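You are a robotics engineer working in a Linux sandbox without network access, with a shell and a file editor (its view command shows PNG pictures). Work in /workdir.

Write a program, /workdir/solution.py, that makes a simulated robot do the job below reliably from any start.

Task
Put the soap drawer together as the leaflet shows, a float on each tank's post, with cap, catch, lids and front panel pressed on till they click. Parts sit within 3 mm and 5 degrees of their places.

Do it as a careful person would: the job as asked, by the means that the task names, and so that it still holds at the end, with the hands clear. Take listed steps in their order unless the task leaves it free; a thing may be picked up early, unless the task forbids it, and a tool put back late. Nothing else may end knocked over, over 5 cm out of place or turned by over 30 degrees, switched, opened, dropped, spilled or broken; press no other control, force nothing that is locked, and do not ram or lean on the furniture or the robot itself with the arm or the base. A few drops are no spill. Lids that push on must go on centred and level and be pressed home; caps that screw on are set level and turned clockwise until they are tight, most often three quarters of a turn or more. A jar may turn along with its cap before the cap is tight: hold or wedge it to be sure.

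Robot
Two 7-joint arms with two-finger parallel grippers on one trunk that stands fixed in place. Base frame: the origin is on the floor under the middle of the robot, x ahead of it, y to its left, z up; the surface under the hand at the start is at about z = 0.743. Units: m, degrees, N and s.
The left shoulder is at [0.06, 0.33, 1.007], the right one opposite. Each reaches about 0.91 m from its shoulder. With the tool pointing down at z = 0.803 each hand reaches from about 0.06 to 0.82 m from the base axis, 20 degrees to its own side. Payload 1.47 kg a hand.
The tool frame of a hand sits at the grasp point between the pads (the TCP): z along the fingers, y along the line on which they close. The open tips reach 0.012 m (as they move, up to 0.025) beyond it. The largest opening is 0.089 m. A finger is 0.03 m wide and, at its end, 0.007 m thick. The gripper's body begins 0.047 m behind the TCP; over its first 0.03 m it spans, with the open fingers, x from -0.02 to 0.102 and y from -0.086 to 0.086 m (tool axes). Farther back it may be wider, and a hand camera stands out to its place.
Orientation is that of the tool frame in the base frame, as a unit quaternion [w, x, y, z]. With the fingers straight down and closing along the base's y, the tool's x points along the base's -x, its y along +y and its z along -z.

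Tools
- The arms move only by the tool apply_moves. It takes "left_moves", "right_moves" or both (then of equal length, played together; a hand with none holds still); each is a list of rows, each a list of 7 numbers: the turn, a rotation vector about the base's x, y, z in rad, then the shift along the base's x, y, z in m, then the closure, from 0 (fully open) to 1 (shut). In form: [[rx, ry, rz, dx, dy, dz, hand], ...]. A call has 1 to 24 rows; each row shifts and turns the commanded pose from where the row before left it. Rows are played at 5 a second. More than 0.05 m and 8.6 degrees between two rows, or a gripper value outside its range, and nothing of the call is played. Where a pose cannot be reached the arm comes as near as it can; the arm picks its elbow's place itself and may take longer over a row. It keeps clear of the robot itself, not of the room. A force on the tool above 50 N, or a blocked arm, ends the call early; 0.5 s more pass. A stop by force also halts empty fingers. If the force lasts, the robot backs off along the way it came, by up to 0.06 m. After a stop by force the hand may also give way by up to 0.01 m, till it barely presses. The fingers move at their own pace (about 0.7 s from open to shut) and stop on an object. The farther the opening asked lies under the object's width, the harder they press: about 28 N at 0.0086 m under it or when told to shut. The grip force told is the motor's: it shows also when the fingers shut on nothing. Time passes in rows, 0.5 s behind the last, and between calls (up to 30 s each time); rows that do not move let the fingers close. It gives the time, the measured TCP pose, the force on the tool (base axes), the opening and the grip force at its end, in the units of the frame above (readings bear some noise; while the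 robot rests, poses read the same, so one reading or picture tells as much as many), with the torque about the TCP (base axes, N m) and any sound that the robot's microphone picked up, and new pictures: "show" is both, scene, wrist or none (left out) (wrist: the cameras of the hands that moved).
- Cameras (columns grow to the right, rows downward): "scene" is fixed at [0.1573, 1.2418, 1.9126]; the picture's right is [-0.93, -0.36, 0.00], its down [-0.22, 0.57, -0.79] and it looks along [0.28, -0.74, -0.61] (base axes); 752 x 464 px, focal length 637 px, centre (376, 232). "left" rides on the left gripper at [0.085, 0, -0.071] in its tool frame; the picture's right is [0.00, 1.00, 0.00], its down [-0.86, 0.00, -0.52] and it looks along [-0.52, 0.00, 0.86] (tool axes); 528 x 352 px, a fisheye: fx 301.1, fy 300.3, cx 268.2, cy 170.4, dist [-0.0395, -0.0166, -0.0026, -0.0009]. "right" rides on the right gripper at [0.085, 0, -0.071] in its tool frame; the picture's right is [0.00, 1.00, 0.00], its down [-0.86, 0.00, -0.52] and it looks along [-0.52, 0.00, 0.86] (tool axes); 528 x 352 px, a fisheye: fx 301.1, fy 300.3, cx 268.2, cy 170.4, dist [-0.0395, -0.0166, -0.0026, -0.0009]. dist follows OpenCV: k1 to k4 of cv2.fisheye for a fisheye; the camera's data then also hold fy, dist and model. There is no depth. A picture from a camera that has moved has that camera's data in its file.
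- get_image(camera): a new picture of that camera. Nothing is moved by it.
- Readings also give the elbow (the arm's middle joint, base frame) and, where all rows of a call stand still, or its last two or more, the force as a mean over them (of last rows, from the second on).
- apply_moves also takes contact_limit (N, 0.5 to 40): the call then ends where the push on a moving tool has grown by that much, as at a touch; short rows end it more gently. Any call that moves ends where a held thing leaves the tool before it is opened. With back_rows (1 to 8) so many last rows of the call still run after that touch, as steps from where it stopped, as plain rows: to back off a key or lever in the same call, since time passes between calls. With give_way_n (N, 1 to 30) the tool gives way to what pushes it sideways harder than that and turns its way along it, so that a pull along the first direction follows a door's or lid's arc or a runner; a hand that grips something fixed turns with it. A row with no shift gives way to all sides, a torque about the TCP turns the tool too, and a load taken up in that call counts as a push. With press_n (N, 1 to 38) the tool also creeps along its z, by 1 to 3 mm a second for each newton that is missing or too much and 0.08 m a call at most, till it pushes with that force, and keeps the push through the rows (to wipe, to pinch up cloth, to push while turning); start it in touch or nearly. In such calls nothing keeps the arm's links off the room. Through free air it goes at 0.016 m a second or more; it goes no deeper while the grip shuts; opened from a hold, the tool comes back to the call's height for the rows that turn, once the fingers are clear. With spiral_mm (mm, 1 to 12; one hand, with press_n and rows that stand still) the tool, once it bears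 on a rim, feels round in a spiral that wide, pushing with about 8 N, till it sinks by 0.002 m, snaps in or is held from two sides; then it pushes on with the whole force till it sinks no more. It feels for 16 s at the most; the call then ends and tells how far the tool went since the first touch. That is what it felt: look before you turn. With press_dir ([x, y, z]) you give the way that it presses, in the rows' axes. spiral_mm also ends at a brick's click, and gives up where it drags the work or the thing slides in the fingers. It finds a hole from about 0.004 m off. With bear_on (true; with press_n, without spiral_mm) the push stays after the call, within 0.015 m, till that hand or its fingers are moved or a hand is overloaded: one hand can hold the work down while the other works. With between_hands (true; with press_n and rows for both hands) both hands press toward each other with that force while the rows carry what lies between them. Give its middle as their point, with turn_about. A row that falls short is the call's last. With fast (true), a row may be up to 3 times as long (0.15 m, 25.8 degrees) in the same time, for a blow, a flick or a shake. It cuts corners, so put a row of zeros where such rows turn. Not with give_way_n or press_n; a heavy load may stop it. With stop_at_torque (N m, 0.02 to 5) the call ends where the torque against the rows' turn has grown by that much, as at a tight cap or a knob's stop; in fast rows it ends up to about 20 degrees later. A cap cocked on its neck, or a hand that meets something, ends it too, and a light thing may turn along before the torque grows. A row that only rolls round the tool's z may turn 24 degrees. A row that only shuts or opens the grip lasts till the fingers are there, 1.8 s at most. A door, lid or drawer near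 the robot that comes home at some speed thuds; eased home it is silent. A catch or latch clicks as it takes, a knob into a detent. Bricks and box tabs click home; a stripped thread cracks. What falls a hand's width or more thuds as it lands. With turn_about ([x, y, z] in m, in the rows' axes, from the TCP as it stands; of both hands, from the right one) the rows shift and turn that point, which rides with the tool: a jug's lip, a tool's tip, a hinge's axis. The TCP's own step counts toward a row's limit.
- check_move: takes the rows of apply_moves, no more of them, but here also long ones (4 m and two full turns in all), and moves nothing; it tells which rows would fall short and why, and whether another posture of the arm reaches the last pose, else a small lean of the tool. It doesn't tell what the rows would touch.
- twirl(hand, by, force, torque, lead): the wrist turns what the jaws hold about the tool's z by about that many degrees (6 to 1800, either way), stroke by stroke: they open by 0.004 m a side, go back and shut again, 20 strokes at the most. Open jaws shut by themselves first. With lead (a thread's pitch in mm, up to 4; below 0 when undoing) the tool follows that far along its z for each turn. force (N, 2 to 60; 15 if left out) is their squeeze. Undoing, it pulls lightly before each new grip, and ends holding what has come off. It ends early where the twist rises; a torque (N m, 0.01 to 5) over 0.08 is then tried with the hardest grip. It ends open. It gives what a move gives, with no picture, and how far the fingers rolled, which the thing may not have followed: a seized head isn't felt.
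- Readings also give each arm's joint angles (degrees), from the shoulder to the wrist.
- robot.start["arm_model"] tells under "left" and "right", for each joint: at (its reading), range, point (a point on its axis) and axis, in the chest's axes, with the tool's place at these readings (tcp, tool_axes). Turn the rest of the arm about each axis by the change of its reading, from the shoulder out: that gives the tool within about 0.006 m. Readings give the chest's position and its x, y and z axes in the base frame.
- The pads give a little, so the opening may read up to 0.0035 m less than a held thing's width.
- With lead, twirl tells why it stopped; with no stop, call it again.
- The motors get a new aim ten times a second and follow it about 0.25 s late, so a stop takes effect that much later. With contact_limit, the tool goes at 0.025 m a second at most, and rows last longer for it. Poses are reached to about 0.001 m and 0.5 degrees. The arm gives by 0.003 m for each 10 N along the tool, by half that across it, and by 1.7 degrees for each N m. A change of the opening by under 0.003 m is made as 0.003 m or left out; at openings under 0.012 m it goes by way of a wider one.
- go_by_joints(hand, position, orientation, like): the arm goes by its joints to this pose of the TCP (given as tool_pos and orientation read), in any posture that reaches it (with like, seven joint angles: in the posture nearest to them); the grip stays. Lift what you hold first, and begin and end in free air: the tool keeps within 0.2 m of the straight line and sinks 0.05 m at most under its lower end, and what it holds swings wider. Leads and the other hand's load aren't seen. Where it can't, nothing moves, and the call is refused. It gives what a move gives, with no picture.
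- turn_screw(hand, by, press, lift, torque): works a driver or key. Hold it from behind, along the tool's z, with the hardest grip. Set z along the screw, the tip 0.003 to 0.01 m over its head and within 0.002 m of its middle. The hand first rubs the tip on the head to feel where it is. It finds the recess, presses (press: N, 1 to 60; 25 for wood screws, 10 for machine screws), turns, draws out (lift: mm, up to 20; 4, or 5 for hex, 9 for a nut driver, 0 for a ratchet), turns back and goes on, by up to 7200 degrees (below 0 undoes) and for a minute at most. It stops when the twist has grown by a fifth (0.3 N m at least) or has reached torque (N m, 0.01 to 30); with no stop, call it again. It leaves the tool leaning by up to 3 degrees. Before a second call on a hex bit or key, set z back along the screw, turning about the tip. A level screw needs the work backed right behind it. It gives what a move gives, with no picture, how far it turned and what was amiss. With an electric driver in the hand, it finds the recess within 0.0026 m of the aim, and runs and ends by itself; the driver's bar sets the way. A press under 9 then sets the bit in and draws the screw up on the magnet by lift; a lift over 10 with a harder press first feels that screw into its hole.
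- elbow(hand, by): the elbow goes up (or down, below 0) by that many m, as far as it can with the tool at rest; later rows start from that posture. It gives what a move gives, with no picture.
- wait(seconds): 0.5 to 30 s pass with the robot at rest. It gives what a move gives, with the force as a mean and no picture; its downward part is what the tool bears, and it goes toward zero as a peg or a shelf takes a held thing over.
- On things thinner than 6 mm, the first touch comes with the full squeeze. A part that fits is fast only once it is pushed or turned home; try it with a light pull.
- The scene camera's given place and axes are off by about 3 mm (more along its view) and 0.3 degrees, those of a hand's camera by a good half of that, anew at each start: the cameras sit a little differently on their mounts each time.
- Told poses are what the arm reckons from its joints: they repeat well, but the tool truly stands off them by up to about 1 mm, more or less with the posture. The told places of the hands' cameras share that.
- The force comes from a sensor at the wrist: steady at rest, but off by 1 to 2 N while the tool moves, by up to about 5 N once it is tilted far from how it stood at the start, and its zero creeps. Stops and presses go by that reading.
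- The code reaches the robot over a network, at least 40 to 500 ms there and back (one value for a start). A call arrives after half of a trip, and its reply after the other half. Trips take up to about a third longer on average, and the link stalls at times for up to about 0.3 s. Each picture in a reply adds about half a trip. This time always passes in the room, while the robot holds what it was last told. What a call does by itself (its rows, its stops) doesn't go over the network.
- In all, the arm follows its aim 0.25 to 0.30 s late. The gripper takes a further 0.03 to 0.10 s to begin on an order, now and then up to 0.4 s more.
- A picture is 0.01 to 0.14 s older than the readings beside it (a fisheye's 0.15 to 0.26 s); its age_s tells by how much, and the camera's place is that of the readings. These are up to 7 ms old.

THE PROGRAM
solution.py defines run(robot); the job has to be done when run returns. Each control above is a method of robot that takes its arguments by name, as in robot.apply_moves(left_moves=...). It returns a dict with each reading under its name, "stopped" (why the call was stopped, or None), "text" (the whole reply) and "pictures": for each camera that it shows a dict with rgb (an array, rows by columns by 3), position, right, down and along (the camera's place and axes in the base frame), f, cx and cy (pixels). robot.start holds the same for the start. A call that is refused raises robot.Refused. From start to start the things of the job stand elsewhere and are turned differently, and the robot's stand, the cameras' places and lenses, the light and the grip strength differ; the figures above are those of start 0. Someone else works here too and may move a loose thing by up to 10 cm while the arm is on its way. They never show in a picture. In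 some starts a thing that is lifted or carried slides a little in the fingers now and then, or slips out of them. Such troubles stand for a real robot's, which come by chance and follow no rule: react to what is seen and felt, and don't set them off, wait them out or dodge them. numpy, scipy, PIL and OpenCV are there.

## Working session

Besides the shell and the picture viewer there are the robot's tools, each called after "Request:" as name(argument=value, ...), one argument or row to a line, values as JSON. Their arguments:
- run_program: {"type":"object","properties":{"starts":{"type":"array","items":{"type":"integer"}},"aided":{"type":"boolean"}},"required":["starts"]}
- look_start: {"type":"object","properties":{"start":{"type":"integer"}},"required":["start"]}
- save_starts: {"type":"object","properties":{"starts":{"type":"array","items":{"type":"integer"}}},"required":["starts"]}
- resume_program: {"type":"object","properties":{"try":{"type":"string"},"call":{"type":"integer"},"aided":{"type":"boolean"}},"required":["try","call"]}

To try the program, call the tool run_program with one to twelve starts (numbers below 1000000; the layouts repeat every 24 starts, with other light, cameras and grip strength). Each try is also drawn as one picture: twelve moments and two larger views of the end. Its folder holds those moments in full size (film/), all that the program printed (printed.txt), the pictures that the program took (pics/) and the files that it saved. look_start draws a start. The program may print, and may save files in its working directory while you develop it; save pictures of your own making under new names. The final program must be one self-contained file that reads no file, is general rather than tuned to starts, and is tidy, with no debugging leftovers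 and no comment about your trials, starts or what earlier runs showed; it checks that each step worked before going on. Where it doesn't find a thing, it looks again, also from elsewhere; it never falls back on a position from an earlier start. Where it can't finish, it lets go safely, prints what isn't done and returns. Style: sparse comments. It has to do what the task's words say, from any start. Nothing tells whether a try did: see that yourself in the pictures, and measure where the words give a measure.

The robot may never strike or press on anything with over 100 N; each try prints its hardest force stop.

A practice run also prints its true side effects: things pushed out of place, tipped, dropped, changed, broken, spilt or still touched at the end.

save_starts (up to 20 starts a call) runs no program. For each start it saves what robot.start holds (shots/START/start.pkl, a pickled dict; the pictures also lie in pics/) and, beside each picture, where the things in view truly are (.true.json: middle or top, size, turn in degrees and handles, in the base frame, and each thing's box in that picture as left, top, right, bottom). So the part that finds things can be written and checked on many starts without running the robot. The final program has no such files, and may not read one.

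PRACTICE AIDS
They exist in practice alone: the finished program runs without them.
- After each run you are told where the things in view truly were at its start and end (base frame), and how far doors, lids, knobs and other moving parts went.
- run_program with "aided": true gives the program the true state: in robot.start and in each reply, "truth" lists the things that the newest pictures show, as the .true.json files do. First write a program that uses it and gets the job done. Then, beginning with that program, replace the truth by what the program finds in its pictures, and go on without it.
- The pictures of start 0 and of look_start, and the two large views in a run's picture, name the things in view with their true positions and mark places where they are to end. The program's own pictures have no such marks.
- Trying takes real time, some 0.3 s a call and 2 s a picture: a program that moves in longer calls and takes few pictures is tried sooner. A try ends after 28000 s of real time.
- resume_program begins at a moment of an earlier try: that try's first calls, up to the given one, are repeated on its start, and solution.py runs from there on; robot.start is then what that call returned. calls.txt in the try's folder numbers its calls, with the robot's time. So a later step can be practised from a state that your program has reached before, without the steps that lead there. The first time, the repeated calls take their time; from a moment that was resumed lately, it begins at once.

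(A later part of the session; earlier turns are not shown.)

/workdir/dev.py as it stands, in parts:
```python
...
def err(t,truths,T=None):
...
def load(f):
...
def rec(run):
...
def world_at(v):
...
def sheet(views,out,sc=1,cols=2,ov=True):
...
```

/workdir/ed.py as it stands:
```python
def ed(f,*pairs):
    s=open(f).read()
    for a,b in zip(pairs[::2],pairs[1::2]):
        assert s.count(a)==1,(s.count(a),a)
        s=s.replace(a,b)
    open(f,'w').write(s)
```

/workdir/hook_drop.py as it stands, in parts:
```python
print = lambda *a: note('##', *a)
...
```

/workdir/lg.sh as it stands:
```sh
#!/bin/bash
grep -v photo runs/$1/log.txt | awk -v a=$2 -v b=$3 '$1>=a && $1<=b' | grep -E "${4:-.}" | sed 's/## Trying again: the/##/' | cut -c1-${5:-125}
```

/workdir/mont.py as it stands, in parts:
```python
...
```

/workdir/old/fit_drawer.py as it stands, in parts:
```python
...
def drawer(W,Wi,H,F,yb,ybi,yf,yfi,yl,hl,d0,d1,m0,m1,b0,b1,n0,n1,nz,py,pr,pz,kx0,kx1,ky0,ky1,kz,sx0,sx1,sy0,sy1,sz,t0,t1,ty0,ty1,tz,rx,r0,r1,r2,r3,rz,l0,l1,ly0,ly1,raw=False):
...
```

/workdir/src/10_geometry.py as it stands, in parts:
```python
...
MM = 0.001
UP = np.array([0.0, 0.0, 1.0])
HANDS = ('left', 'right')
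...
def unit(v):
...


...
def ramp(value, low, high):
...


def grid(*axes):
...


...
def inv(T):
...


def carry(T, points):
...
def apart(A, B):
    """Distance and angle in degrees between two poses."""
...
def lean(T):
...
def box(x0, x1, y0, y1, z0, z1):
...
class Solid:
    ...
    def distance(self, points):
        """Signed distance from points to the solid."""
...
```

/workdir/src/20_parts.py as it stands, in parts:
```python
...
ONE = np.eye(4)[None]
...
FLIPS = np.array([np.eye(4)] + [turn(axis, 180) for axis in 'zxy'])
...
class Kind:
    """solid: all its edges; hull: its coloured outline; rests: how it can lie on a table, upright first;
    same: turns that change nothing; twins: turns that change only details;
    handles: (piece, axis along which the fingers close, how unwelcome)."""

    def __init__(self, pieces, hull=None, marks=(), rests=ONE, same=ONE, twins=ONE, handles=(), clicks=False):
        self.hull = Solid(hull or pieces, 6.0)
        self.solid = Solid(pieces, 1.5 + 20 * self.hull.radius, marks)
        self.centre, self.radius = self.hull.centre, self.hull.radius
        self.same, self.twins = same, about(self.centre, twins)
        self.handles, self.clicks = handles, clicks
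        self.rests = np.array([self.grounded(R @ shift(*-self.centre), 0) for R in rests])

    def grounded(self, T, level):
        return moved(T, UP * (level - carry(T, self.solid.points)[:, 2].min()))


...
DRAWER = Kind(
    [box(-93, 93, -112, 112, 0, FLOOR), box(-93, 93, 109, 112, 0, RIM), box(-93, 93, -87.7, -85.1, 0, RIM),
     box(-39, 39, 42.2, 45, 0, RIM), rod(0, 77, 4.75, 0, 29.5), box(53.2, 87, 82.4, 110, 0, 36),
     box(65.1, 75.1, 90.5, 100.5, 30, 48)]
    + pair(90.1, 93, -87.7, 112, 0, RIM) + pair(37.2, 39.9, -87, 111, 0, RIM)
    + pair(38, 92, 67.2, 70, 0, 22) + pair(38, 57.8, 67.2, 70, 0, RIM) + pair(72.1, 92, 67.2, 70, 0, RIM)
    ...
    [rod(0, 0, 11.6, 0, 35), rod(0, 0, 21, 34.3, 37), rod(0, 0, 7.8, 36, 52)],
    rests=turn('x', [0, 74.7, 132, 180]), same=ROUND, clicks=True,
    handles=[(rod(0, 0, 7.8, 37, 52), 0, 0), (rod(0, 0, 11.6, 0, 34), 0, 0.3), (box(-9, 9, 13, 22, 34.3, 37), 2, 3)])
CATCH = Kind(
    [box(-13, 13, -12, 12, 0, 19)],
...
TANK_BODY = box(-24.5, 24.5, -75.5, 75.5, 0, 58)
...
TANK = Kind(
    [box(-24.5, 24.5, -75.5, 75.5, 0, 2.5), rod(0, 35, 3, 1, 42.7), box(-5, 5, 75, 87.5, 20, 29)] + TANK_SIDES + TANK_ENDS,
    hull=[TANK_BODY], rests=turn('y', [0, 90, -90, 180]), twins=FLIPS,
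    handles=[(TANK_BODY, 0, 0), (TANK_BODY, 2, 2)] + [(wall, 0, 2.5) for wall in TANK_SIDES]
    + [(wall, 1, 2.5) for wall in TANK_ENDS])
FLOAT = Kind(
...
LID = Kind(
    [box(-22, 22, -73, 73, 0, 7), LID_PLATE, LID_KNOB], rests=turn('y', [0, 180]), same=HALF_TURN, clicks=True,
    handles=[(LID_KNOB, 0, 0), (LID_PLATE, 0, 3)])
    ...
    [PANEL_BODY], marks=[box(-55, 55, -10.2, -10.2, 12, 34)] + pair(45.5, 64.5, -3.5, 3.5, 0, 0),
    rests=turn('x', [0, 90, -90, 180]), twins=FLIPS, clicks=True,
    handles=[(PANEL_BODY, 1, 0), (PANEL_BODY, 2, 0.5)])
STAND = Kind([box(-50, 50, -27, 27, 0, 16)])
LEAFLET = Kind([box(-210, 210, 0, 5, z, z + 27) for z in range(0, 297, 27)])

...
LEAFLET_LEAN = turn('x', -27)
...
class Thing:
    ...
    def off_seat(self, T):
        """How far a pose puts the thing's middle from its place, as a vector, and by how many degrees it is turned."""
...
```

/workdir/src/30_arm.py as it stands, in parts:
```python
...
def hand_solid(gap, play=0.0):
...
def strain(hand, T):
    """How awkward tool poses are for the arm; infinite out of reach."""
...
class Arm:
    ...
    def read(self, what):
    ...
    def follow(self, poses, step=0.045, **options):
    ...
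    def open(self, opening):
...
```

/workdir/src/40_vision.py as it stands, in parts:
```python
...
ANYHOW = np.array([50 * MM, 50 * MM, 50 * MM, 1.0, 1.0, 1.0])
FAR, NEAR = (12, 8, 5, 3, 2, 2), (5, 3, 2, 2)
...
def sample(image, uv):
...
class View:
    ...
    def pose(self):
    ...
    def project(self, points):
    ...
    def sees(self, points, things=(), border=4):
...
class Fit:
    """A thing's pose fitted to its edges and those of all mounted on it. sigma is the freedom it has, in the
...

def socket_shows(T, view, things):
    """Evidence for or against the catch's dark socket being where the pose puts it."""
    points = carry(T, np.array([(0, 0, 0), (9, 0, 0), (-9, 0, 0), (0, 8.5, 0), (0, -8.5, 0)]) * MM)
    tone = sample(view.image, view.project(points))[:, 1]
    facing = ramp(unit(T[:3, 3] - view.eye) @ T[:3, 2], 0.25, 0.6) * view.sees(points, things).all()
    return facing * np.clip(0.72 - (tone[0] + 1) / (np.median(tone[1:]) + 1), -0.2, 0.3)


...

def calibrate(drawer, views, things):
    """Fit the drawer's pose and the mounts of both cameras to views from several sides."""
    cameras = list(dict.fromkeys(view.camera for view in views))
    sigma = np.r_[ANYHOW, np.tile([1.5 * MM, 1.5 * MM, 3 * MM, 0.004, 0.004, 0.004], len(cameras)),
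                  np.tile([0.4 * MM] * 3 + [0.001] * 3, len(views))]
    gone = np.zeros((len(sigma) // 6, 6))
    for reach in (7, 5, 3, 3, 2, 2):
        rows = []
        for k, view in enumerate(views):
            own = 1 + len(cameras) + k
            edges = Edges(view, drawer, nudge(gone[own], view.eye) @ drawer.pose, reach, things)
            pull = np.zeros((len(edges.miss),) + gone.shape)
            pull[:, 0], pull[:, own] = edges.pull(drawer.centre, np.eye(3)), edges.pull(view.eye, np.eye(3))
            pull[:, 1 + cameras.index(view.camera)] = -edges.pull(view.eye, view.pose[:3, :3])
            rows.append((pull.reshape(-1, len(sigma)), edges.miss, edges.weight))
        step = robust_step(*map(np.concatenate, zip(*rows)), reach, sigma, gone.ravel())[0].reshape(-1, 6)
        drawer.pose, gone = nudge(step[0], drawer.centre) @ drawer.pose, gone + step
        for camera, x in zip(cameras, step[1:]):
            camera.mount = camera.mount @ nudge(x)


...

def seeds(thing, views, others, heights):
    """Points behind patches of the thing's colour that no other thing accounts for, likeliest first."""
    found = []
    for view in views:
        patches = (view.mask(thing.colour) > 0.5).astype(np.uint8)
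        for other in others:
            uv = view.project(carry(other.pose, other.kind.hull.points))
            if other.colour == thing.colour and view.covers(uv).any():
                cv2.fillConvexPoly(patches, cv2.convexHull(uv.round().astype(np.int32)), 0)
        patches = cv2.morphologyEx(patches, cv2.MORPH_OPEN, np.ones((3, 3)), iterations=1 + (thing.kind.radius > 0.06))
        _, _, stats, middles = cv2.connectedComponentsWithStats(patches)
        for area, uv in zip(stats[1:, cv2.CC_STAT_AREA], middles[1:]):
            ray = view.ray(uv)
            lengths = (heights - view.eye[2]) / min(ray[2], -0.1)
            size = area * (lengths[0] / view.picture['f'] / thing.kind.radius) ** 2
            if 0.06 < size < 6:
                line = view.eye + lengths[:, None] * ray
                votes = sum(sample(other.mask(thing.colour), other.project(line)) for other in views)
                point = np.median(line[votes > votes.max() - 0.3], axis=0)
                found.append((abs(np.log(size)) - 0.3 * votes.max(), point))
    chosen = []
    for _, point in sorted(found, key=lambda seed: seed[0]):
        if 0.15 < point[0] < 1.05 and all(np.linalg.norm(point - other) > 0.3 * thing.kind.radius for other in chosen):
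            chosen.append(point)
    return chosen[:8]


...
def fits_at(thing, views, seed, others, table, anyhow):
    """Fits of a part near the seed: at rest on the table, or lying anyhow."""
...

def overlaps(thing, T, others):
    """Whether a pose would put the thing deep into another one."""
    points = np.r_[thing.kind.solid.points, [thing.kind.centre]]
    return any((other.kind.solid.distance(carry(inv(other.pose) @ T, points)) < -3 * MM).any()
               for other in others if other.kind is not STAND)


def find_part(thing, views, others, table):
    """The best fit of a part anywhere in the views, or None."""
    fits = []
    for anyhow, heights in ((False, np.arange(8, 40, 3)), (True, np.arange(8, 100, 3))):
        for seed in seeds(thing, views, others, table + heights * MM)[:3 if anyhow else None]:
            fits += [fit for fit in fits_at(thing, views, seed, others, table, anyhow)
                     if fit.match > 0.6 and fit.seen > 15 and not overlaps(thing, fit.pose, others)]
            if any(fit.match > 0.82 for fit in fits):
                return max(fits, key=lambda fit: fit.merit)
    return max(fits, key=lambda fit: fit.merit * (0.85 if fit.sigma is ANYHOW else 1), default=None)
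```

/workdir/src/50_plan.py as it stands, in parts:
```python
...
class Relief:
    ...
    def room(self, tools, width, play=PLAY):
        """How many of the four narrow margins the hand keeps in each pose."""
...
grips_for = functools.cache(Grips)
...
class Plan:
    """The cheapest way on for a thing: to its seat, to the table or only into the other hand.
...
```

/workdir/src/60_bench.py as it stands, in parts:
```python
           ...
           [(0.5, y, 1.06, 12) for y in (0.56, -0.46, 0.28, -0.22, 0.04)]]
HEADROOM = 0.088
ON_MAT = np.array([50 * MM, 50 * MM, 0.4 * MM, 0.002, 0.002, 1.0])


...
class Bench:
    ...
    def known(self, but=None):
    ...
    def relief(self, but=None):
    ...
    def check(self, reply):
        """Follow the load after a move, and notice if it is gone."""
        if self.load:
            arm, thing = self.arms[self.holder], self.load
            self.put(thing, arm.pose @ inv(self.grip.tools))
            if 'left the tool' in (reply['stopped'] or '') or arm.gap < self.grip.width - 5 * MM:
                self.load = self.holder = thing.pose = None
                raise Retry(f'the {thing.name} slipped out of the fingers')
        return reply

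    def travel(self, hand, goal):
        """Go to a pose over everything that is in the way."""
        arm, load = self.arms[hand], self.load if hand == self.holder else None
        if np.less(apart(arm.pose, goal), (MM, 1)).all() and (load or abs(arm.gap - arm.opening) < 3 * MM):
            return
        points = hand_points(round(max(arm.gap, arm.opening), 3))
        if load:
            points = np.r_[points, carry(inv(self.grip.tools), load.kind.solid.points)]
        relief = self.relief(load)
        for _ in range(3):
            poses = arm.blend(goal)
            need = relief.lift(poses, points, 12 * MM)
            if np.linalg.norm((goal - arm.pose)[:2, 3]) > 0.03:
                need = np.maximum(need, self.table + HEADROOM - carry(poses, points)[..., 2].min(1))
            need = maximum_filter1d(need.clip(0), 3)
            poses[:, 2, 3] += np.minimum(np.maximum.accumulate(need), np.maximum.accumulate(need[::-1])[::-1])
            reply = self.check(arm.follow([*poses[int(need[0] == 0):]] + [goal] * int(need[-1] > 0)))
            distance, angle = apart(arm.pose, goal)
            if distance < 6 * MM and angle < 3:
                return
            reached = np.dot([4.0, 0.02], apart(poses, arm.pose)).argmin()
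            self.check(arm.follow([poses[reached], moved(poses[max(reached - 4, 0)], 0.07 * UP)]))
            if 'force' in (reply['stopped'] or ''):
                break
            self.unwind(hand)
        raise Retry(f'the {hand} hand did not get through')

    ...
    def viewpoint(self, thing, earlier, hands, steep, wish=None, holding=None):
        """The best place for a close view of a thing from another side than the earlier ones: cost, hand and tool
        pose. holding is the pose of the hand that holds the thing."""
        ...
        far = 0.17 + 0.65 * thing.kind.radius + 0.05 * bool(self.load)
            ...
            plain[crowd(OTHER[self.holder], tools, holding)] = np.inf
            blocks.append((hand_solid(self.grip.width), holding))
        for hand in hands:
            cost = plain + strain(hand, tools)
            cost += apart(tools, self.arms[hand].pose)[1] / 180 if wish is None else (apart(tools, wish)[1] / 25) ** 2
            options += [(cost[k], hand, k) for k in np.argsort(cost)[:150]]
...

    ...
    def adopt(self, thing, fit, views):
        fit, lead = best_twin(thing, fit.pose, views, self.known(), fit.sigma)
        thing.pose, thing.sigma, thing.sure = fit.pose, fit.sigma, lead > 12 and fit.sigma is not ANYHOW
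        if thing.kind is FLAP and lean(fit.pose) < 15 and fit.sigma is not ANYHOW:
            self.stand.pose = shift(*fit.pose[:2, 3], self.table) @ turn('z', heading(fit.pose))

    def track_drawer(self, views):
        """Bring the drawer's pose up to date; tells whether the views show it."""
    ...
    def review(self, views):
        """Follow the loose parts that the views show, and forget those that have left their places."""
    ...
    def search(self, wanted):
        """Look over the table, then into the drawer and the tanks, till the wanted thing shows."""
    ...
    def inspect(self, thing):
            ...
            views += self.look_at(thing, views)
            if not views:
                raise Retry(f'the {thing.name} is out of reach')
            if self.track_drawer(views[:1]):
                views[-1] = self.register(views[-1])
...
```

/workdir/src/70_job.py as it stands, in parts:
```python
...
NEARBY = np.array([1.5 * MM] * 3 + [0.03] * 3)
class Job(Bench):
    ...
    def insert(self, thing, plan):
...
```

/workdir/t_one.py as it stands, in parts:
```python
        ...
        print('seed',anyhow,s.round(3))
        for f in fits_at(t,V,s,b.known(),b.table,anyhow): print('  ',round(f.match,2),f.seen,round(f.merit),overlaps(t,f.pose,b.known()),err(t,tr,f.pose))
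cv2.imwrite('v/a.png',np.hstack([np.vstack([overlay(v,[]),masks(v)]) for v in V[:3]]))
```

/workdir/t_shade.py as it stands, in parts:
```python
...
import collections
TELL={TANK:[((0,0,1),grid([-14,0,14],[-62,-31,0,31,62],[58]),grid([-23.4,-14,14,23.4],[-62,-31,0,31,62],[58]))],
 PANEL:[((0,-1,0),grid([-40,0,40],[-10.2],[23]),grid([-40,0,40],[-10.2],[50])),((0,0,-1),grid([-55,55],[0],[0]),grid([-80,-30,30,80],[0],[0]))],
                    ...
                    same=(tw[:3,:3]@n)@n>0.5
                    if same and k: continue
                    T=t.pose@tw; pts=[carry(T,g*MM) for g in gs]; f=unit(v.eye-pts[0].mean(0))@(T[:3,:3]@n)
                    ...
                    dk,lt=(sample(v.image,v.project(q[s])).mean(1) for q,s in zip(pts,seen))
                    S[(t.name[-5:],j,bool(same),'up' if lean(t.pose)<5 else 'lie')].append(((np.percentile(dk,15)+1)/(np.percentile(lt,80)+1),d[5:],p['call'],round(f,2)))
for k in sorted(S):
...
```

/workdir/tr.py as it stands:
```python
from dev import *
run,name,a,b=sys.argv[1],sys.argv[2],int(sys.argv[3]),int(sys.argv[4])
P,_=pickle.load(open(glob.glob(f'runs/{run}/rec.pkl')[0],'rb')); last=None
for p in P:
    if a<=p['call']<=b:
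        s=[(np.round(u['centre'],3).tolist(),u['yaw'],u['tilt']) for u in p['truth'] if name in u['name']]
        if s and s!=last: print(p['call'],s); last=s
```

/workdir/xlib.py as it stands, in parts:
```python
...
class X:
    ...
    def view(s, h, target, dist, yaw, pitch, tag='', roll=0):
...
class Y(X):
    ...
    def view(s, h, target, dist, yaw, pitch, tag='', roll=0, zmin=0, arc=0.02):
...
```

View /workdir/v/a.png

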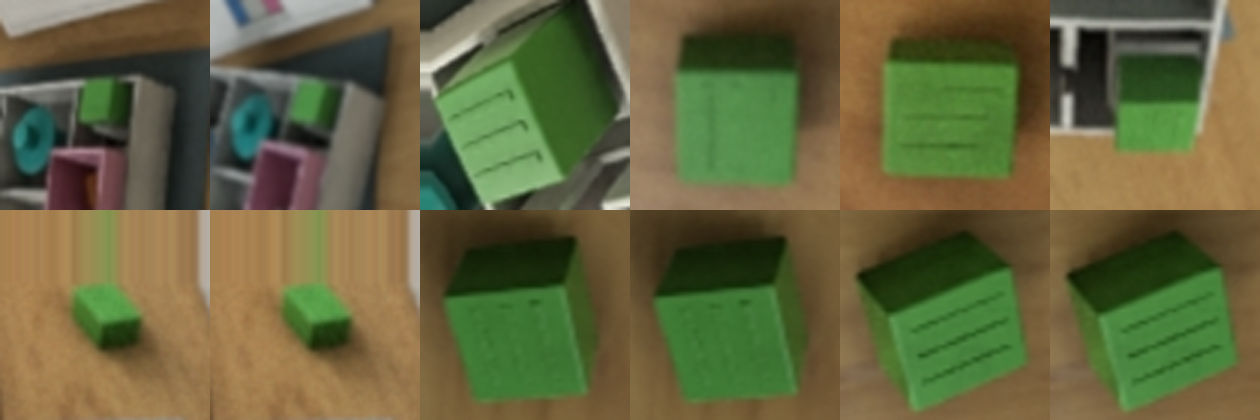

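```bash
cd /workdir && cp -r src old/src_012 && sed -i 's/grid(\[-23.4,-14,14,23.4\]/grid([-23.4,23.4]/; s/np.percentile(lt,80)/np.median(lt)/' t_shade.py && python3 t_shade.py '01[012]_start*' | grep -v catch; python3 t_one.py 012_start31 'blue tank' '(405,)' | head -40; grep photo runs/012_start31/log.txt | awk '$1>=370 && $1<=420' | cut -c1-20 | tr '\n' ';'; python3 tr.py 012_start31 'blue det' 370 420
```

```text
(' tank', 0, False, 'lie') 2 [0.5 0.5 0.5 0.5 0.5 0.5 0.5]
(' tank', 0, True, 'lie') 31 [0.14 0.15 0.24 0.31 0.47 0.69 0.83]
(' tank', 0, True, 'up') 1511 [0.13 0.16 0.23 0.32 0.45 0.69 0.87]
('panel', 0, False, 'lie') 78 [0.86 0.92 0.97 0.99 1.   1.04 1.08]
('panel', 0, False, 'up') 17 [0.85 0.85 0.95 0.99 1.   1.16 1.18]
('panel', 0, True, 'lie') 3 [0.52 0.52 0.55 0.59 0.6  0.62 0.62]
('panel', 0, True, 'up') 281 [0.43 0.45 0.49 0.5  0.52 0.56 0.58]
('panel', 1, False, 'lie') 40 [0.81 0.87 0.94 0.97 1.   1.03 1.12]
('panel', 1, False, 'up') 1046 [0.86 0.93 0.98 0.99 1.   1.02 1.08]
('panel', 1, True, 'lie') 5 [0.47 0.47 0.49 0.5  0.56 0.69 0.72]
seed False [ 0.667 -0.087  0.756]
   0.89 118 -25 False [  6.  -27.2 -41.1] -166.5 tilt 0/41
   0.71 117 -26 False [ -4.9 -27.4 -45.6] -85.4 tilt 90/41
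   0.75 104 5 False [ -4.6 -27.4 -45.6] -18.9 tilt 90/41
   0.7 119 2 False [ -5.5 -25.9 -41.1] -166.7 tilt 180/41
seed False [0.911 0.034 0.756]
   0.0 0 7 False [267.   70.6 -41.1] 133.0 tilt 0/41
   0.0 0 2 False [271.2  80.7 -41.1] 146.7 tilt 180/41
seed False [ 0.914 -0.167  0.756]
seed True [ 0.662 -0.07   0.786]
   0.92 132 -9 False [-1.4 -4.9 -8.1] 18.7 tilt 11/41
   0.9 136 1 False [-2.3 -5.5 -9.4] -127.9 tilt 103/41
   0.89 156 29 False [-3.5 -0.7 -3.2] 9.7 tilt 79/41
   0.79 127 18 False [-1.3 -5.4 -9.1] -161.1 tilt 169/41
   0.94 170 19 False [-1.4 -4.  -4.2] 20.1 tilt 59/41
   0.85 168 40 False [-1.2 -4.2 -4.2] -159.0 tilt 121/41
   0.96 169 113 False [-0.3 -2.6 -1.6] 179.2 tilt 138/41
   0.95 173 116 False [11.  -4.2 -2.6] -1.3 tilt 138/41
   0.93 178 84 False [ 8.9 -4.3 -3.1] 5.8 tilt 138/41
   0.83 174 38 False [10.4 -6.4 -6.1] 20.9 tilt 121/41
seed True [0.889 0.043 0.786]
seed True [ 0.893 -0.144  0.786]
370 photo 83 left j ;385 photo 84 left j ;387 photo 85 right j;389 photo 86 left j ;393 photo 87 right j;397 photo 88 left j ;398 photo 89 left j ;401 photo 90 left j ;403 photo 91 right j;405 photo 92 left j ;409 photo 93 right j;413 photo 94 left j ;415 photo 95 left j ;419 photo 96 right j;370 [([0.65, 0.19, 0.761], -85.0, 0)]
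385 [([0.658, -0.061, 0.803], 72.0, 41)]
```

```bash
cd /workdir && python3 - <<'E'
from ed import ed
ed('src/20_parts.py',
'''    handles: (piece, axis along which the fingers close, how unwelcome)."""

    def __init__(self, pieces, hull=None, marks=(), rests=ONE, same=ONE, twins=ONE, handles=(), clicks=False):''',
'''    shades: what tells twins apart, as (a face's normal, dark points on it, light points on it);
    handles: (piece, axis along which the fingers close, how unwelcome)."""

    def __init__(self, pieces, hull=None, marks=(), rests=ONE, same=ONE, twins=ONE, shades=(), handles=(), clicks=False):''',
'self.handles, self.clicks = handles, clicks','self.shades, self.handles, self.clicks = shades, handles, clicks',
'''clicks=True,
    handles=[(box(-13, 13''','''clicks=True,
    shades=[(-UP, grid([0], [0], [0]), np.r_[grid([-9, 9], [0], [0]), grid([0], [-8.5, 8.5], [0])])],
    handles=[(box(-13, 13''',
'''twins=FLIPS,
    handles=[(TANK_BODY''','''twins=FLIPS,
    shades=[(UP, grid([-14, 0, 14], range(-62, 63, 31), [58]), grid([-23.4, 23.4], range(-62, 63, 31), [58]))],
    handles=[(TANK_BODY''',
'''twins=FLIPS, clicks=True,
''','''twins=FLIPS, clicks=True,
    shades=[((0, -1, 0), grid([-40, 0, 40], [-10.2], [23]), grid([-40, 0, 40], [-10.2], [50])),
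            (-UP, grid([-55, 55], [0], [0]), grid([-80, -30, 30, 80], [0], [0]))],
''')
s=open('src/40_vision.py').read()
a=s.index('def socket_shows'); b=s.index('def calibrate')
s=s[:a]+'''def shades_show(kind, T, view, others):
    """Evidence for or against a thing's dark hollows and marks being where the pose puts them."""
    evidence = 0
    for normal, *groups in kind.shades:
        groups = [carry(T, points * MM) for points in groups]
        facing = ramp(unit(view.eye - groups[0].mean(0)) @ T[:3, :3] @ normal, 0.25, 0.6)
        seen = [view.sees(points, others) for points in groups]
        if min(map(np.mean, seen)) >= 0.5:
            dark, light = (sample(view.image, view.project(points[some])).mean(1) + 1 for points, some in zip(groups, seen))
            evidence += facing * np.clip(0.75 - np.percentile(dark, 15) / np.median(light), -0.2, 0.3)
    return evidence * (50 + 1500 * kind.radius)


def best_twin(thing, T, views, things, sigma):
    """The best fit among the poses that look nearly alike, and by how much it wins."""
    kind, others = thing.kind, [other for other in things if other is not thing]
    for _ in kind.twins[:2]:
        level = carry(T, kind.solid.points)[:, 2].min()
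        fits = [Fit(thing, kind.grounded(T @ twin, level), views, things, sigma) for twin in kind.twins]
        for fit in fits:
            fit.merit += sum(shades_show(kind, fit.pose, view, others) for view in views)
        best = max(fits, key=lambda fit: fit.merit)
        T = best.pose
    rivals = [fit.merit for fit in fits if apart(T @ kind.same, fit.pose)[1].min() > 30]
    return best, best.merit - max(rivals, default=-np.inf)


'''+s[b:]
open('src/40_vision.py','w').write(s)
ed('src/40_vision.py',
'''def seeds(thing''','''def on_bench(point, things):
    """Whether a part can be at this point: not on or behind the leaflet, whose pictures have the parts' colours."""
    spots = [carry(LEAFLET_LEAN @ inv(thing.pose), point) for thing in things if thing.kind is LEAFLET]
    return 0.15 < point[0] < 1.05 and all(abs(x) > 0.22 or y < 3 * MM for x, y, _ in spots)


def seeds(thing''',
'if 0.15 < point[0] < 1.05 and all(np.linalg','if on_bench(point, others) and all(np.linalg',
'''def overlaps(thing, T, others):
    """Whether a pose would put the thing deep into another one."""
    points = np.r_[thing.kind.solid.points, [thing.kind.centre]]
    return any((other.kind.solid.distance(carry(inv(other.pose) @ T, points)) < -3 * MM).any()
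               for other in others if other.kind is not STAND)
''','''def possible(thing, fit, others):
    """Whether a fit keeps the thing out of the others; if it lies on the table, out of their hollows too."""
    points = carry(fit.pose, np.r_[thing.kind.solid.points, [thing.kind.centre]])
    solids = [(other.kind.solid if fit.sigma is ANYHOW else other.kind.hull, other.pose)
              for other in others if other.kind is not STAND]
    return on_bench(points[-1], others) and all(solid.distance(carry(inv(T), points)).min() > -4 * MM for solid, T in solids)
''',
'not overlaps(thing, fit.pose, others)]','possible(thing, fit, others)]',
'if any(fit.match > 0.82 for fit in fits):','if any(fit.match > 0.82 and fit.merit > 0.25 * fit.seen for fit in fits):')
ed('t_one.py','overlaps(t,f.pose,b.known())','possible(t,f,b.known())')
E
cat t_find.py; cat > /tmp/s.py <<'E'
import sys; sys.path.insert(0,'/workdir')
from dev import *
v=[v for v in rec('012_start29') if v.picture['call']>=604][0:2]
b=world_at(v[1]); t=b.by['pink lid']; print(v[1].picture['call'],(inv(b.drawer.pose)@t.pose).round(3))
g=grips_for(LID); rel=b.relief(t)
for w in np.unique(g.width):
    gg=g[g.width==w]; tools=(t.pose@LID.same[:,None]@gg.tools).reshape(-1,4,4); ok=180-lean(tools)<62
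    print(w,len(tools),ok.sum(),[np.isfinite(strain(h,tools[ok])).sum() for h in HANDS],np.bincount(rel.room(tools[ok],w)))
sheet(v,'v/a.png',1,2)
E
python3 /tmp/s.py
```

```text
from dev import *
# re-find all parts in the first four views of recorded runs
for d in sorted(glob.glob('runs/'+sys.argv[1])):
    V=rec(d[5:]); b=world_at(V[10]); tr=[u for v in V[:4] for u in v.picture['truth'] or []]; out=[]
    for t in b.parts+[b.stand]: t.pose=None
    t0=time.time(); b.find_missing(V[:4])
    for t in b.parts:
        if t.pose is None: out.append(t.name+' MISSING'); continue
        f=Fit(t,t.pose,V[:4],b.known(),t.sigma); c=carry(t.pose,t.kind.solid.centre)
        u=min([u for u in tr if u['name']==TRUE[t.name]],key=lambda u:np.linalg.norm(c-u['centre'])); per=360/len(t.kind.same)
        bad=np.linalg.norm(c-u['centre'])>0.003 or per>20 and lean(t.pose)<10 and abs((heading(t.pose)-u['yaw']+per/2)%per-per/2)>5 or t.kind is not FLOAT and abs(lean(t.pose)-u['tilt'])>6
        out.append(f"{f.match:.2f}{'' if t.sure else '?'}"+(f' BAD {t.name} {err(t,tr)}' if bad else ''))
    print(d[5:],' '.join(out),round(time.time()-t0))
607 [[ 0.978  0.208  0.022  0.009]
 [-0.138  0.719 -0.682 -0.021]
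 [-0.158  0.663  0.731  0.054]
 [ 0.     0.     0.     1.   ]]
0.0316 2400 2276 [np.int64(196), np.int64(1728)] [348 312 512 298 806]
0.049 8904 3110 [np.int64(1194), np.int64(1412)] [1646   18   20   36 1390]
```

View /workdir/v/a.png

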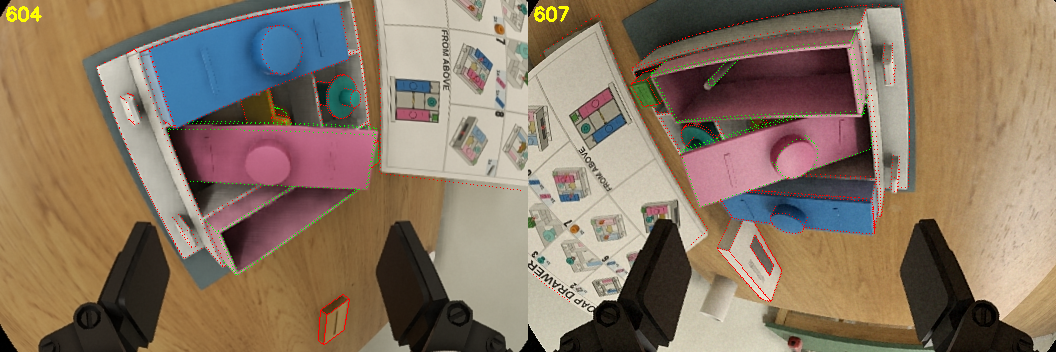

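```bash
cd /workdir && ./lg.sh 012_start29 585 720 'PLAN|##|confirm|behind|met|gap|drag|tips' 130 | head -30; cat > /tmp/s.py <<'E'
import sys; sys.path.insert(0,'/workdir')
from dev import *
for v in [v for v in rec('012_start29') if v.picture['call']>=607][0:4]:
    b=world_at(v); t=b.by['pink lid']
    p=Plan(t,b.relief(t),b.drawer); print(v.picture['call'],p.cost,err(t,v.picture['truth']))
E
python3 /tmp/s.py; python3 t_find.py '011*' 
```

```text
586 ## Trying again: DROP pink lid.
607 drag [0 -16.0 0]
607 ## fingers cannot get at the pink lid.
607 drag [4.0 -6.9 0]
607 ## fingers cannot get at the pink lid.
607 drag [0 -8.0 0]
607 ## fingers cannot get at the pink lid.
607 drag [0.0 8.0 0]
607 ## fingers cannot get at the pink lid.
607 drag [6.9 4.0 0]
607 ## fingers cannot get at the pink lid.
607 drag [-8.0 0 0]
607 ## fingers cannot get at the pink lid.
607 drag [6.9 -4.0 0]
607 ## fingers cannot get at the pink lid.
607 drag [-6.9 4.0 0]
607 ## fingers cannot get at the pink lid.
607 drag [8.0 0 0]
607 ## fingers cannot get at the pink lid.
607 ## FAILED
607 PLAN front panel 0.97 left seat  tilts 8 0 w 20.40
610 behind front panel 0.98 129 0.86 0.19
616 gap 20.90 20.40 [0.2 0 -0.2]
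620 ## Trying again: DROP front panel.
631 PLAN front panel 4.98 left seat air tilts 0 23 w 70.00
635 behind front panel 0.62 152 1.04 0.10
641 gap 71.30 70.00 [0.4 0.2 -0.3]
653 gap 22.90 20.40 [-0.7 -2.6 -0.4]
677 confirm 0.93 130 [-0.5 -0.1 1.0] 0.98
678 ## Not done: the float of the pink tank is not fitted.
607 1.6418365061007574 [-1.1 -0.8 -0.3] 0.4 tilt 43/43
610 inf [ 379.2 1193.5  -54. ] 88.4 tilt 0/43
623 inf [ 379.2 1193.5  -54. ] 88.4 tilt 0/43
625 inf [ 379.2 1193.5  -54. ] 88.4 tilt 0/43
011_start1 0.96 0.97 0.97 0.97 0.99 0.97 0.97 0.99 0.99 0.99 5
011_start12 0.99 0.97 0.96 BAD powder flap [3.1 0.4 0.3] 1.4 tilt 3/3 0.94 0.98 0.96 0.96 0.99 0.99 0.99 5
011_start13 0.98 0.96 0.95 0.95 0.99 BAD pink tank [-1.   1.   2.8] 0.4 tilt 0/0 0.97 0.98 0.98 0.99 0.98 5
011_start15 0.99 0.98 0.98 0.95 0.99 0.97 0.97 0.99 0.98 0.99 5
011_start18 0.88 0.97 0.98 0.93 0.99 0.98 0.97 0.99 0.98 0.98 5
011_start19 0.98 0.97 0.92 0.94 0.98 0.98 0.96 0.99 0.99 0.97 5
011_start21 0.98 0.97 0.97 0.95 0.99 0.97 0.68? BAD float of the pink tank [ 1.9  0.7 -2.3] 0.0 tilt 113/0 0.99 0.98 0.98 6
011_start22 0.95 0.95 0.98 0.96 0.99 0.98 0.98 0.98 0.98 0.95 5
011_start23 0.96 0.95? BAD release catch [-0.4  0.8 -1.8] -85.8 tilt 0/0 0.96 0.95 0.99 0.98 0.97 0.98 0.98 0.97? 5
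011_start6 0.94 BAD siphon cap [-1.8  1.   2.8] -0.0 tilt 75/75 0.97 0.98 0.96 BAD blue tank [-0.4 -0.1  3. ] 0.2 tilt 0/0 0.99 BAD pink tank [-0.7  0.7  3.9] -0.1 tilt 0/0 0.97 0.97 0.97 BAD blue lid [-0.4  1.4  2.9] 0.3 tilt 0/0 0.99 0.99 BAD front panel [-2.   0.7  2.6] 0.0 tilt 0/0 5
011_start8 0.99 0.96 0.98 0.96 BAD blue tank [0.  0.1 3.3] -0.6 tilt 0/0 0.98 BAD pink tank [-0.5 -0.5  3.4] 0.2 tilt 0/0 0.98 0.97 0.99 0.98 0.99 5
011_start9 0.99 0.95 0.98 0.98 1.00 0.96 0.97 0.99 0.99 0.99 5
```

```bash
cd /workdir && cat > /tmp/s.py <<'E'
import sys; sys.path.insert(0,'/workdir')
from dev import *
import re
for d in sorted(glob.glob('runs/01[01]_start*')):
    P,C=pickle.load(open(d+'/rec.pkl','rb')); p=P[10]
    u=[u for q in P[:10] for u in q['truth'] if u['name']=='soap drawer'][0]
    log=open(d+'/log.txt').read()
    z=[float(x) for x in re.findall(r'sink \[\S+ \S+ (\S+)\]',log)]
    print(d[5:],((carry(p['poses']['drawer'],DRAWER.solid.centre)-u['centre'])*1000).round(1),[x for x in z if x<3][:5],[(C[h][0][:3,3]*1000).round(1).tolist() for h in HANDS])
E
python3 /tmp/s.py
```

```text
010_start0 [-0.   0.5  0.8] [1.3, 2.3, 0.6, -0.2, -1.5] [[0.5, -0.8, -1.2], [0.8, -0.0, -4.8]]
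010_start1 [-0.4  0.3  1. ] [-0.4, 1.6] [[0.2, -1.7, -0.9], [-0.7, -0.1, -4.3]]
010_start10 [-0.4 -0.2  0.3] [1.1, 1.5, 0.3, -0.1, 0.0] [[-0.6, 0.3, 2.8], [0.8, 1.9, -0.5]]
010_start11 [ 0.4 -0.3  0. ] [1.0, 1.5, 0.7, 0.2, -0.2] [[0.4, -1.7, 0.6], [-1.2, 0.4, -1.4]]
010_start14 [ 0.2 -0.2 -1.4] [0.2, 1.5, 0.1, -0.3, 0.4] [[1.0, -0.3, -0.7], [-1.1, 0.2, 5.2]]
010_start16 [-0.4  0.8  0.3] [-0.6, 2.9, -0.4, -1.0, -1.4] [[-0.4, -1.7, -3.6], [-0.4, 3.2, 3.2]]
010_start2 [0.2 0.8 0.7] [1.1, 2.0, -1.0, -1.0, 0.3] [[-1.2, -0.6, -0.3], [0.3, 2.4, -3.1]]
010_start20 [0.5 0.4 0.1] [1.9, 2.8, 0.6, -0.5, 0.1] [[2.9, -1.1, -2.0], [0.7, 0.8, -1.4]]
010_start21 [-0.8  0.5  0.2] [1.0, 2.0] [[1.8, -1.5, 3.3], [0.4, 2.1, -0.9]]
010_start23 [-0.3  0.3 -1.5] [1.4, 0.9, 0.4, -0.5, 1.0] [[-0.8, -2.8, 2.6], [-2.8, 1.5, 1.3]]
010_start7 [0.2 0.1 0.9] [1.2, 1.7, 0.0, -0.6, -0.1] [[1.4, 0.7, -3.4], [-0.2, 0.8, -2.0]]
010_start9 [0.2 0.3 0.7] [0.2, 1.7] [[0.0, 0.7, -3.1], [-0.3, 0.0, -2.7]]
011_start1 [-0.5  0.3  1.2] [-0.2, 2.4, -0.3, -0.4, 1.4] [[0.5, -1.6, -1.1], [-0.7, 0.0, -4.5]]
011_start12 [-0.1 -0.1  0.2] [1.1, 0.7, -0.3, 0.4, -0.2] [[1.0, 2.3, -5.9], [-0.7, 0.8, 4.5]]
011_start13 [0.1 1.5 1.1] [0.4, 1.0, -0.4, -0.4, 0.3] [[1.2, 0.8, -1.4], [0.2, 1.7, 1.4]]
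011_start15 [-1.   0.3  1.7] [1.3, 1.8, 0.0, -0.2, 0.7] [[0.5, 1.1, -1.8], [-1.0, 2.2, 2.7]]
011_start18 [-1.5  1.3 -0.1] [0.1, 2.7, 0.7, 0.2, 0.3] [[1.6, -1.2, -2.0], [-1.8, 0.5, 0.7]]
011_start19 [-1.   0.1  0.5] [1.0, 1.3, -0.1, 0.3, 0.6] [[0.6, 0.6, -1.6], [-0.7, 1.7, 0.0]]
011_start21 [-0.7  0.5  0.2] [0.9, 1.6, 0.3, -0.2, 0.2] [[1.9, -1.6, 3.3], [0.1, 2.1, -0.8]]
011_start22 [ 0.8 -0.5  1.1] [0.0, 1.6, 0.1, 0.0, -0.3] [[-0.2, -1.7, 0.9], [0.0, 1.7, -3.4]]
011_start23 [-0.3  0.3 -1.2] [1.3, 2.6, -0.1, -0.6, -0.6] [[-0.8, -2.8, 2.4], [-2.8, 1.6, 1.2]]
011_start6 [-0.3  0.6  2.8] [-1.1, 1.0, 0.2, 0.2, 0.0] [[2.4, 1.8, -1.7], [-0.5, 3.4, -0.8]]
011_start8 [-0.1 -0.3  2.2] [0.2, 0.0, 0.7, 0.2, 0.4] [[-0.5, 0.3, -1.0], [0.5, 0.3, -1.6]]
011_start9 [0.1 0.3 0.8] [0.7, 2.9, 0.8, 0.2, 1.7] [[0.0, 0.7, -3.2], [0.0, -0.0, -2.6]]
```

```bash
cd /workdir && python3 - <<'E'
from ed import ed
ed('src/40_vision.py',
'return 0.15 < point[0] < 1.05 and all(abs(x)','return 0.15 < point[0] < 1.05 and abs(point[1]) < 0.85 and all(abs(x)',
'''def find_part(thing, views, others, table):
    """The best fit of a part anywhere in the views, or None."""
    fits = []
''','''def find_part(thing, views, others, table, guesses=()):
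    """The best fit of a part anywhere in the views, or None."""
    def fair(fits):
        return [fit for fit in fits if fit.match > 0.6 and fit.seen > 15 and possible(thing, fit, others)]

    fits = fair(guesses)
''',
'''            fits += [fit for fit in fits_at(thing, views, seed, others, table, anyhow)
                     if fit.match > 0.6 and fit.seen > 15 and possible(thing, fit, others)]
''','''            fits += fair(fits_at(thing, views, seed, others, table, anyhow))
''')
ed('src/60_bench.py',
'''            reply = self.check(arm.follow([*poses[int(need[0] == 0):]] + [goal] * int(need[-1] > 0)))
''','''            reply = self.check(arm.follow(poses[int(need[0] == 0):]))
            if need[-1] > 0 and not reply['stopped']:
                reply = self.check(arm.follow([goal], contact_limit=12))
''',
'''            if 'force' in (reply['stopped'] or ''):''','''            if any(word in (reply['stopped'] or '') for word in ('force', 'push')):''',
'''            blocks.append((hand_solid(self.grip.width), holding))
''','''            blocks.append((hand_solid(self.grip.width), holding))
        else:
            plain += sum(2 * ramp(np.abs(sides @ thing.pose[:3, :3] @ normal), 0.6, 0.2) for normal, *_ in thing.kind.shades)
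''',
'''        thing.pose, thing.sigma, thing.sure = fit.pose, fit.sigma, lead > 12 and fit.sigma is not ANYHOW
''','''        thing.pose, thing.sigma = fit.pose, fit.sigma
        thing.sure = lead > (CLEAR_LEAD if lean(fit.pose) < 5 else 4 * CLEAR_LEAD) and fit.sigma is not ANYHOW
''',
'''HEADROOM = 0.088
''','''HEADROOM = 0.088
CLEAR_LEAD = 12
''',
'''            if not views:
                raise''','''            if not views:
                thing.pose = None
                raise''',
'''            thing.pose = None
            self.review(views)
            fit = find_part(thing, views, self.known(), self.table)
''','''            guess, thing.pose = Fit(thing, thing.pose, views, self.known(), thing.sigma, FAR), None
            self.review(views)
            fit = find_part(thing, views, self.known(), self.table, [guess])
''')
E
cat > t_twin.py <<'E'
from dev import *
import re
for d in sorted(glob.glob(f'runs/{sys.argv[1]}')):
    V=rec(d[5:]+'/../'+d[5:]); by={v.picture['call']:v for v in V}; name=None; out=[]
    for l in open(d+'/log.txt'):
        m=re.match(r' *(\d+) (behind|confirm) ([a-z ]*)',l)
        if not m: continue
        c=int(m[1]); name=m[3].strip() or name
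        if c not in by or m[2]=='behind': continue
        v=by[c]; b=world_at(v); t=b.by[name]
        if len(t.kind.twins)<2 or t.pose is None: continue
        b.track_drawer([v]); t.pose=t.seat
        f,lead=best_twin(t,t.seat,[v],b.known(),NEARBY*0.5)
        out.append(f"{name[0]}{c}:{lead*(1 if t.off_seat(f.pose)[1]<10 else -1):.0f}")
    print(d[9:],' '.join(out),flush=True)
E
(python3 t_twin.py '011_start*' > /tmp/a.txt &  python3 t_twin.py '012_start*' > /tmp/b.txt; wait); cat /tmp/a.txt /tmp/b.txt; python3 - <<'E'
import pickle,glob,collections,re
c=collections.Counter()
for f in glob.glob('/workdir/runs/01[012]*/trace.pkl'):
    for n,name,k,t in pickle.load(open(f,'rb')):
        m=re.search(r'[Ss]topped[^\n]*',t)
        if m: c[re.sub(r'[-\d.]+','#',m[0])[:170]]+=1
for k,v in c.most_common(12): print(v,k)
E
```

```text
start1 r109:16 b159:23 p183:18 f381:0
start12 r93:16 b164:8 b167:7 b170:4 p194:14 f311:-0
start13 r73:10 b121:17 p142:22 f283:-0
start15 r98:16 b175:17 p220:18 f338:0
start18 r102:10 b155:22 p181:23 f297:-0
start19 r78:16 b132:21 p157:21 f290:0
start21 r74:15 b270:22 p294:22 f413:0
start22 r79:10 b128:23 p149:26 f277:-0
start23 r83:-13 b168:13 p189:28 f339:0
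start6 r89:8 b139:23 p164:18 f283:-0
start8 r115:1 b163:23 p191:19 f308:0
start9 r82:9 b152:16 p173:35 f357:-0
start27 r168:12 b353:15 p429:-4 f1861:-0
start28 r134:15 b381:25 p439:-0 f1724:-0
start29 r160:16 b276:16 p323:18 f677:-0
start31 r186:2
start34 r201:7 b338:-1 b341:13 b344:-5 b344:-5 b380:32 f905:0
start37 r155:3 b398:31 p521:23 f1112:0
start39 r154:16 b402:25 p460:18 f817:-0
start41 r193:10 b336:25 f999:-0
326 stopped in row # (left hand): the force on the tool changed by as much as was asked; the commanded pose now lies on the row's line, as far along as the tool got
296 stopped in row # (right hand): the force on the tool changed by as much as was asked; the commanded pose now lies on the row's line, as far along as the tool got
27 stopped in row # (left hand): it sank and bears again, or is held from two sides; the commanded pose is now the measured one
19 stopped in row # (right hand): the force on the tool passed its limit at # N (the readings are from after the stop); the commanded pose is now the measured one
14 stopped in row # (right hand): it sank and bears again, or is held from two sides; the commanded pose is now the measured one
12 stopped in row # (left hand): the held thing left the tool; the commanded pose is now the measured one
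5 stopped in row # (right hand): the held thing left the tool; the commanded pose is now the measured one
1 stopped in row # (right hand): the arm was blocked; the commanded pose is now the measured one
```

```bash
cd /workdir && python3 - <<'E'
from ed import ed
ed('src/60_bench.py',"if any(word in (reply['stopped'] or '') for word in ('force', 'push')):","if 'force' in (reply['stopped'] or ''):")
ed('t_shade.py',"[-62,-31,0,31,62],[58]))],","[-62,-31,0,31,62],[58])),((0,0,1),grid([0],[-35],[42.7]),grid([0],[35],[42.7]))],","if same and k: continue","if j==1 and t.kind is TANK: same=not k\n                    if same and k: continue")
E
python3 t_shade.py '01[01]_start*' | grep tank; ./lg.sh 011_start12 150 175; ./lg.sh 012_start34 325 380 'confirm|##|PLAN|sink|spiral|TRUTH'; grep -c 'passed its limit\|blocked' runs/01[012]*/log.txt | grep -v ':0'
```

```text
(' tank', 0, True, 'up') 643 [0.12 0.14 0.22 0.3  0.43 0.71 0.89]
(' tank', 1, False, 'up') 585 [ 0.76  0.92  1.39  2.68  4.5   7.24 10.22]
(' tank', 1, True, 'up') 584 [0.1  0.14 0.22 0.37 0.72 1.09 1.32]
151 drawer 0.94 148 [0.1 0.1 -0.1] 0.01 [0.2 0.2]
151 load 1 0.97 80 0.97 81 88 [0.8 0.2]  [-0.2 -0.2 -0.1 0.1 -1.5 0.1] [-0.7 -0.2 0 0.1 -1.4 0.1]
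151 observer 0.85 0.00
154 drawer 0.94 151 [0 -0.1 -0.1] 0.00 [0.2 0.2]
154 load 2 0.82 72 0.84 77 246 [0.3 0.2]  [-0.7 -0.1 -0.2 -0.1 0.1 0] [-1.1 -0.1 -0.1 -0.2 0.1 0]
155 TRUTH rel [0.4 0.3 0.2] drawer [-0.4 0.8 -0.3] yaw 0 tilt 2
160 sink [0.7 0 0.4] [-0.3 -0.1 1.1]
164 drawer 0.74 220 [0.1 6.9 0.1] 0.17 [0.2 0.2]
164 confirm 0.54 111 [-0.2 0.6 0.4] 0.78
167 confirm 0.40 241 [0.5 0.6 1.2] 0.81
170 confirm 0.69 337 [-0.1 0.6 0.3] 0.39
170 TRUTH rel [0.0 0 0.2] drawer [-0.3 7.7 -0.2] yaw 0 tilt 0
170 PLAN pink tank 0.26 left seat  tilts 0 0 w 49.00
172 behind pink tank 0.98 111 1.23 0.20
326 TRUTH rel [-3.0 0.4 -0.8] drawer [0.6 -0.2 0.4] yaw 1 tilt 1
331 sink [1.2 0.1 36.6] [0.7 -1.7 -0.3]
332 spiral [-3.8 0.5 8.7] [1.0 -3.2 1.8]
334 sink [-3.9 0.8 9.3] [1.5 -3.0 0.2]
338 confirm 0.33 82 [0.1 -0.1 -0.1] 0.60
341 confirm 0.41 214 [0.0 -1.1 1.2] 0.80
344 confirm 0.35 295 [-0.4 -1.2 1.3] 0.90
344 confirm 0.96 367 [0.4 -0.1 17.4] 179.87
344 ## blue tank is not in its place.
356 PLAN blue tank 0.36 left seat  tilts 8 8 w 49.00
368 TRUTH rel [0.2 0 0.2] drawer [0 -0.5 0.1] yaw 0 tilt 1
373 sink [-0.3 0 36.1] [0.5 -1.3 -1.2]
374 spiral [4.1 8.0 0.1] [1.0 -1.3 5.3]
376 sink [3.0 8.4 0] [2.4 -2.5 3.5]
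380 confirm 0.98 127 [-0.4 0.2 0.3] 0.25
380 TRUTH rel [0.0 0.4 0.2] drawer [-0.3 -0.4 0.1] yaw 0 tilt 0
380 PLAN pink tank 0.26 left seat  tilts 0 0 w 49.00
runs/012_start27/log.txt:19
runs/012_start31/log.txt:1
```

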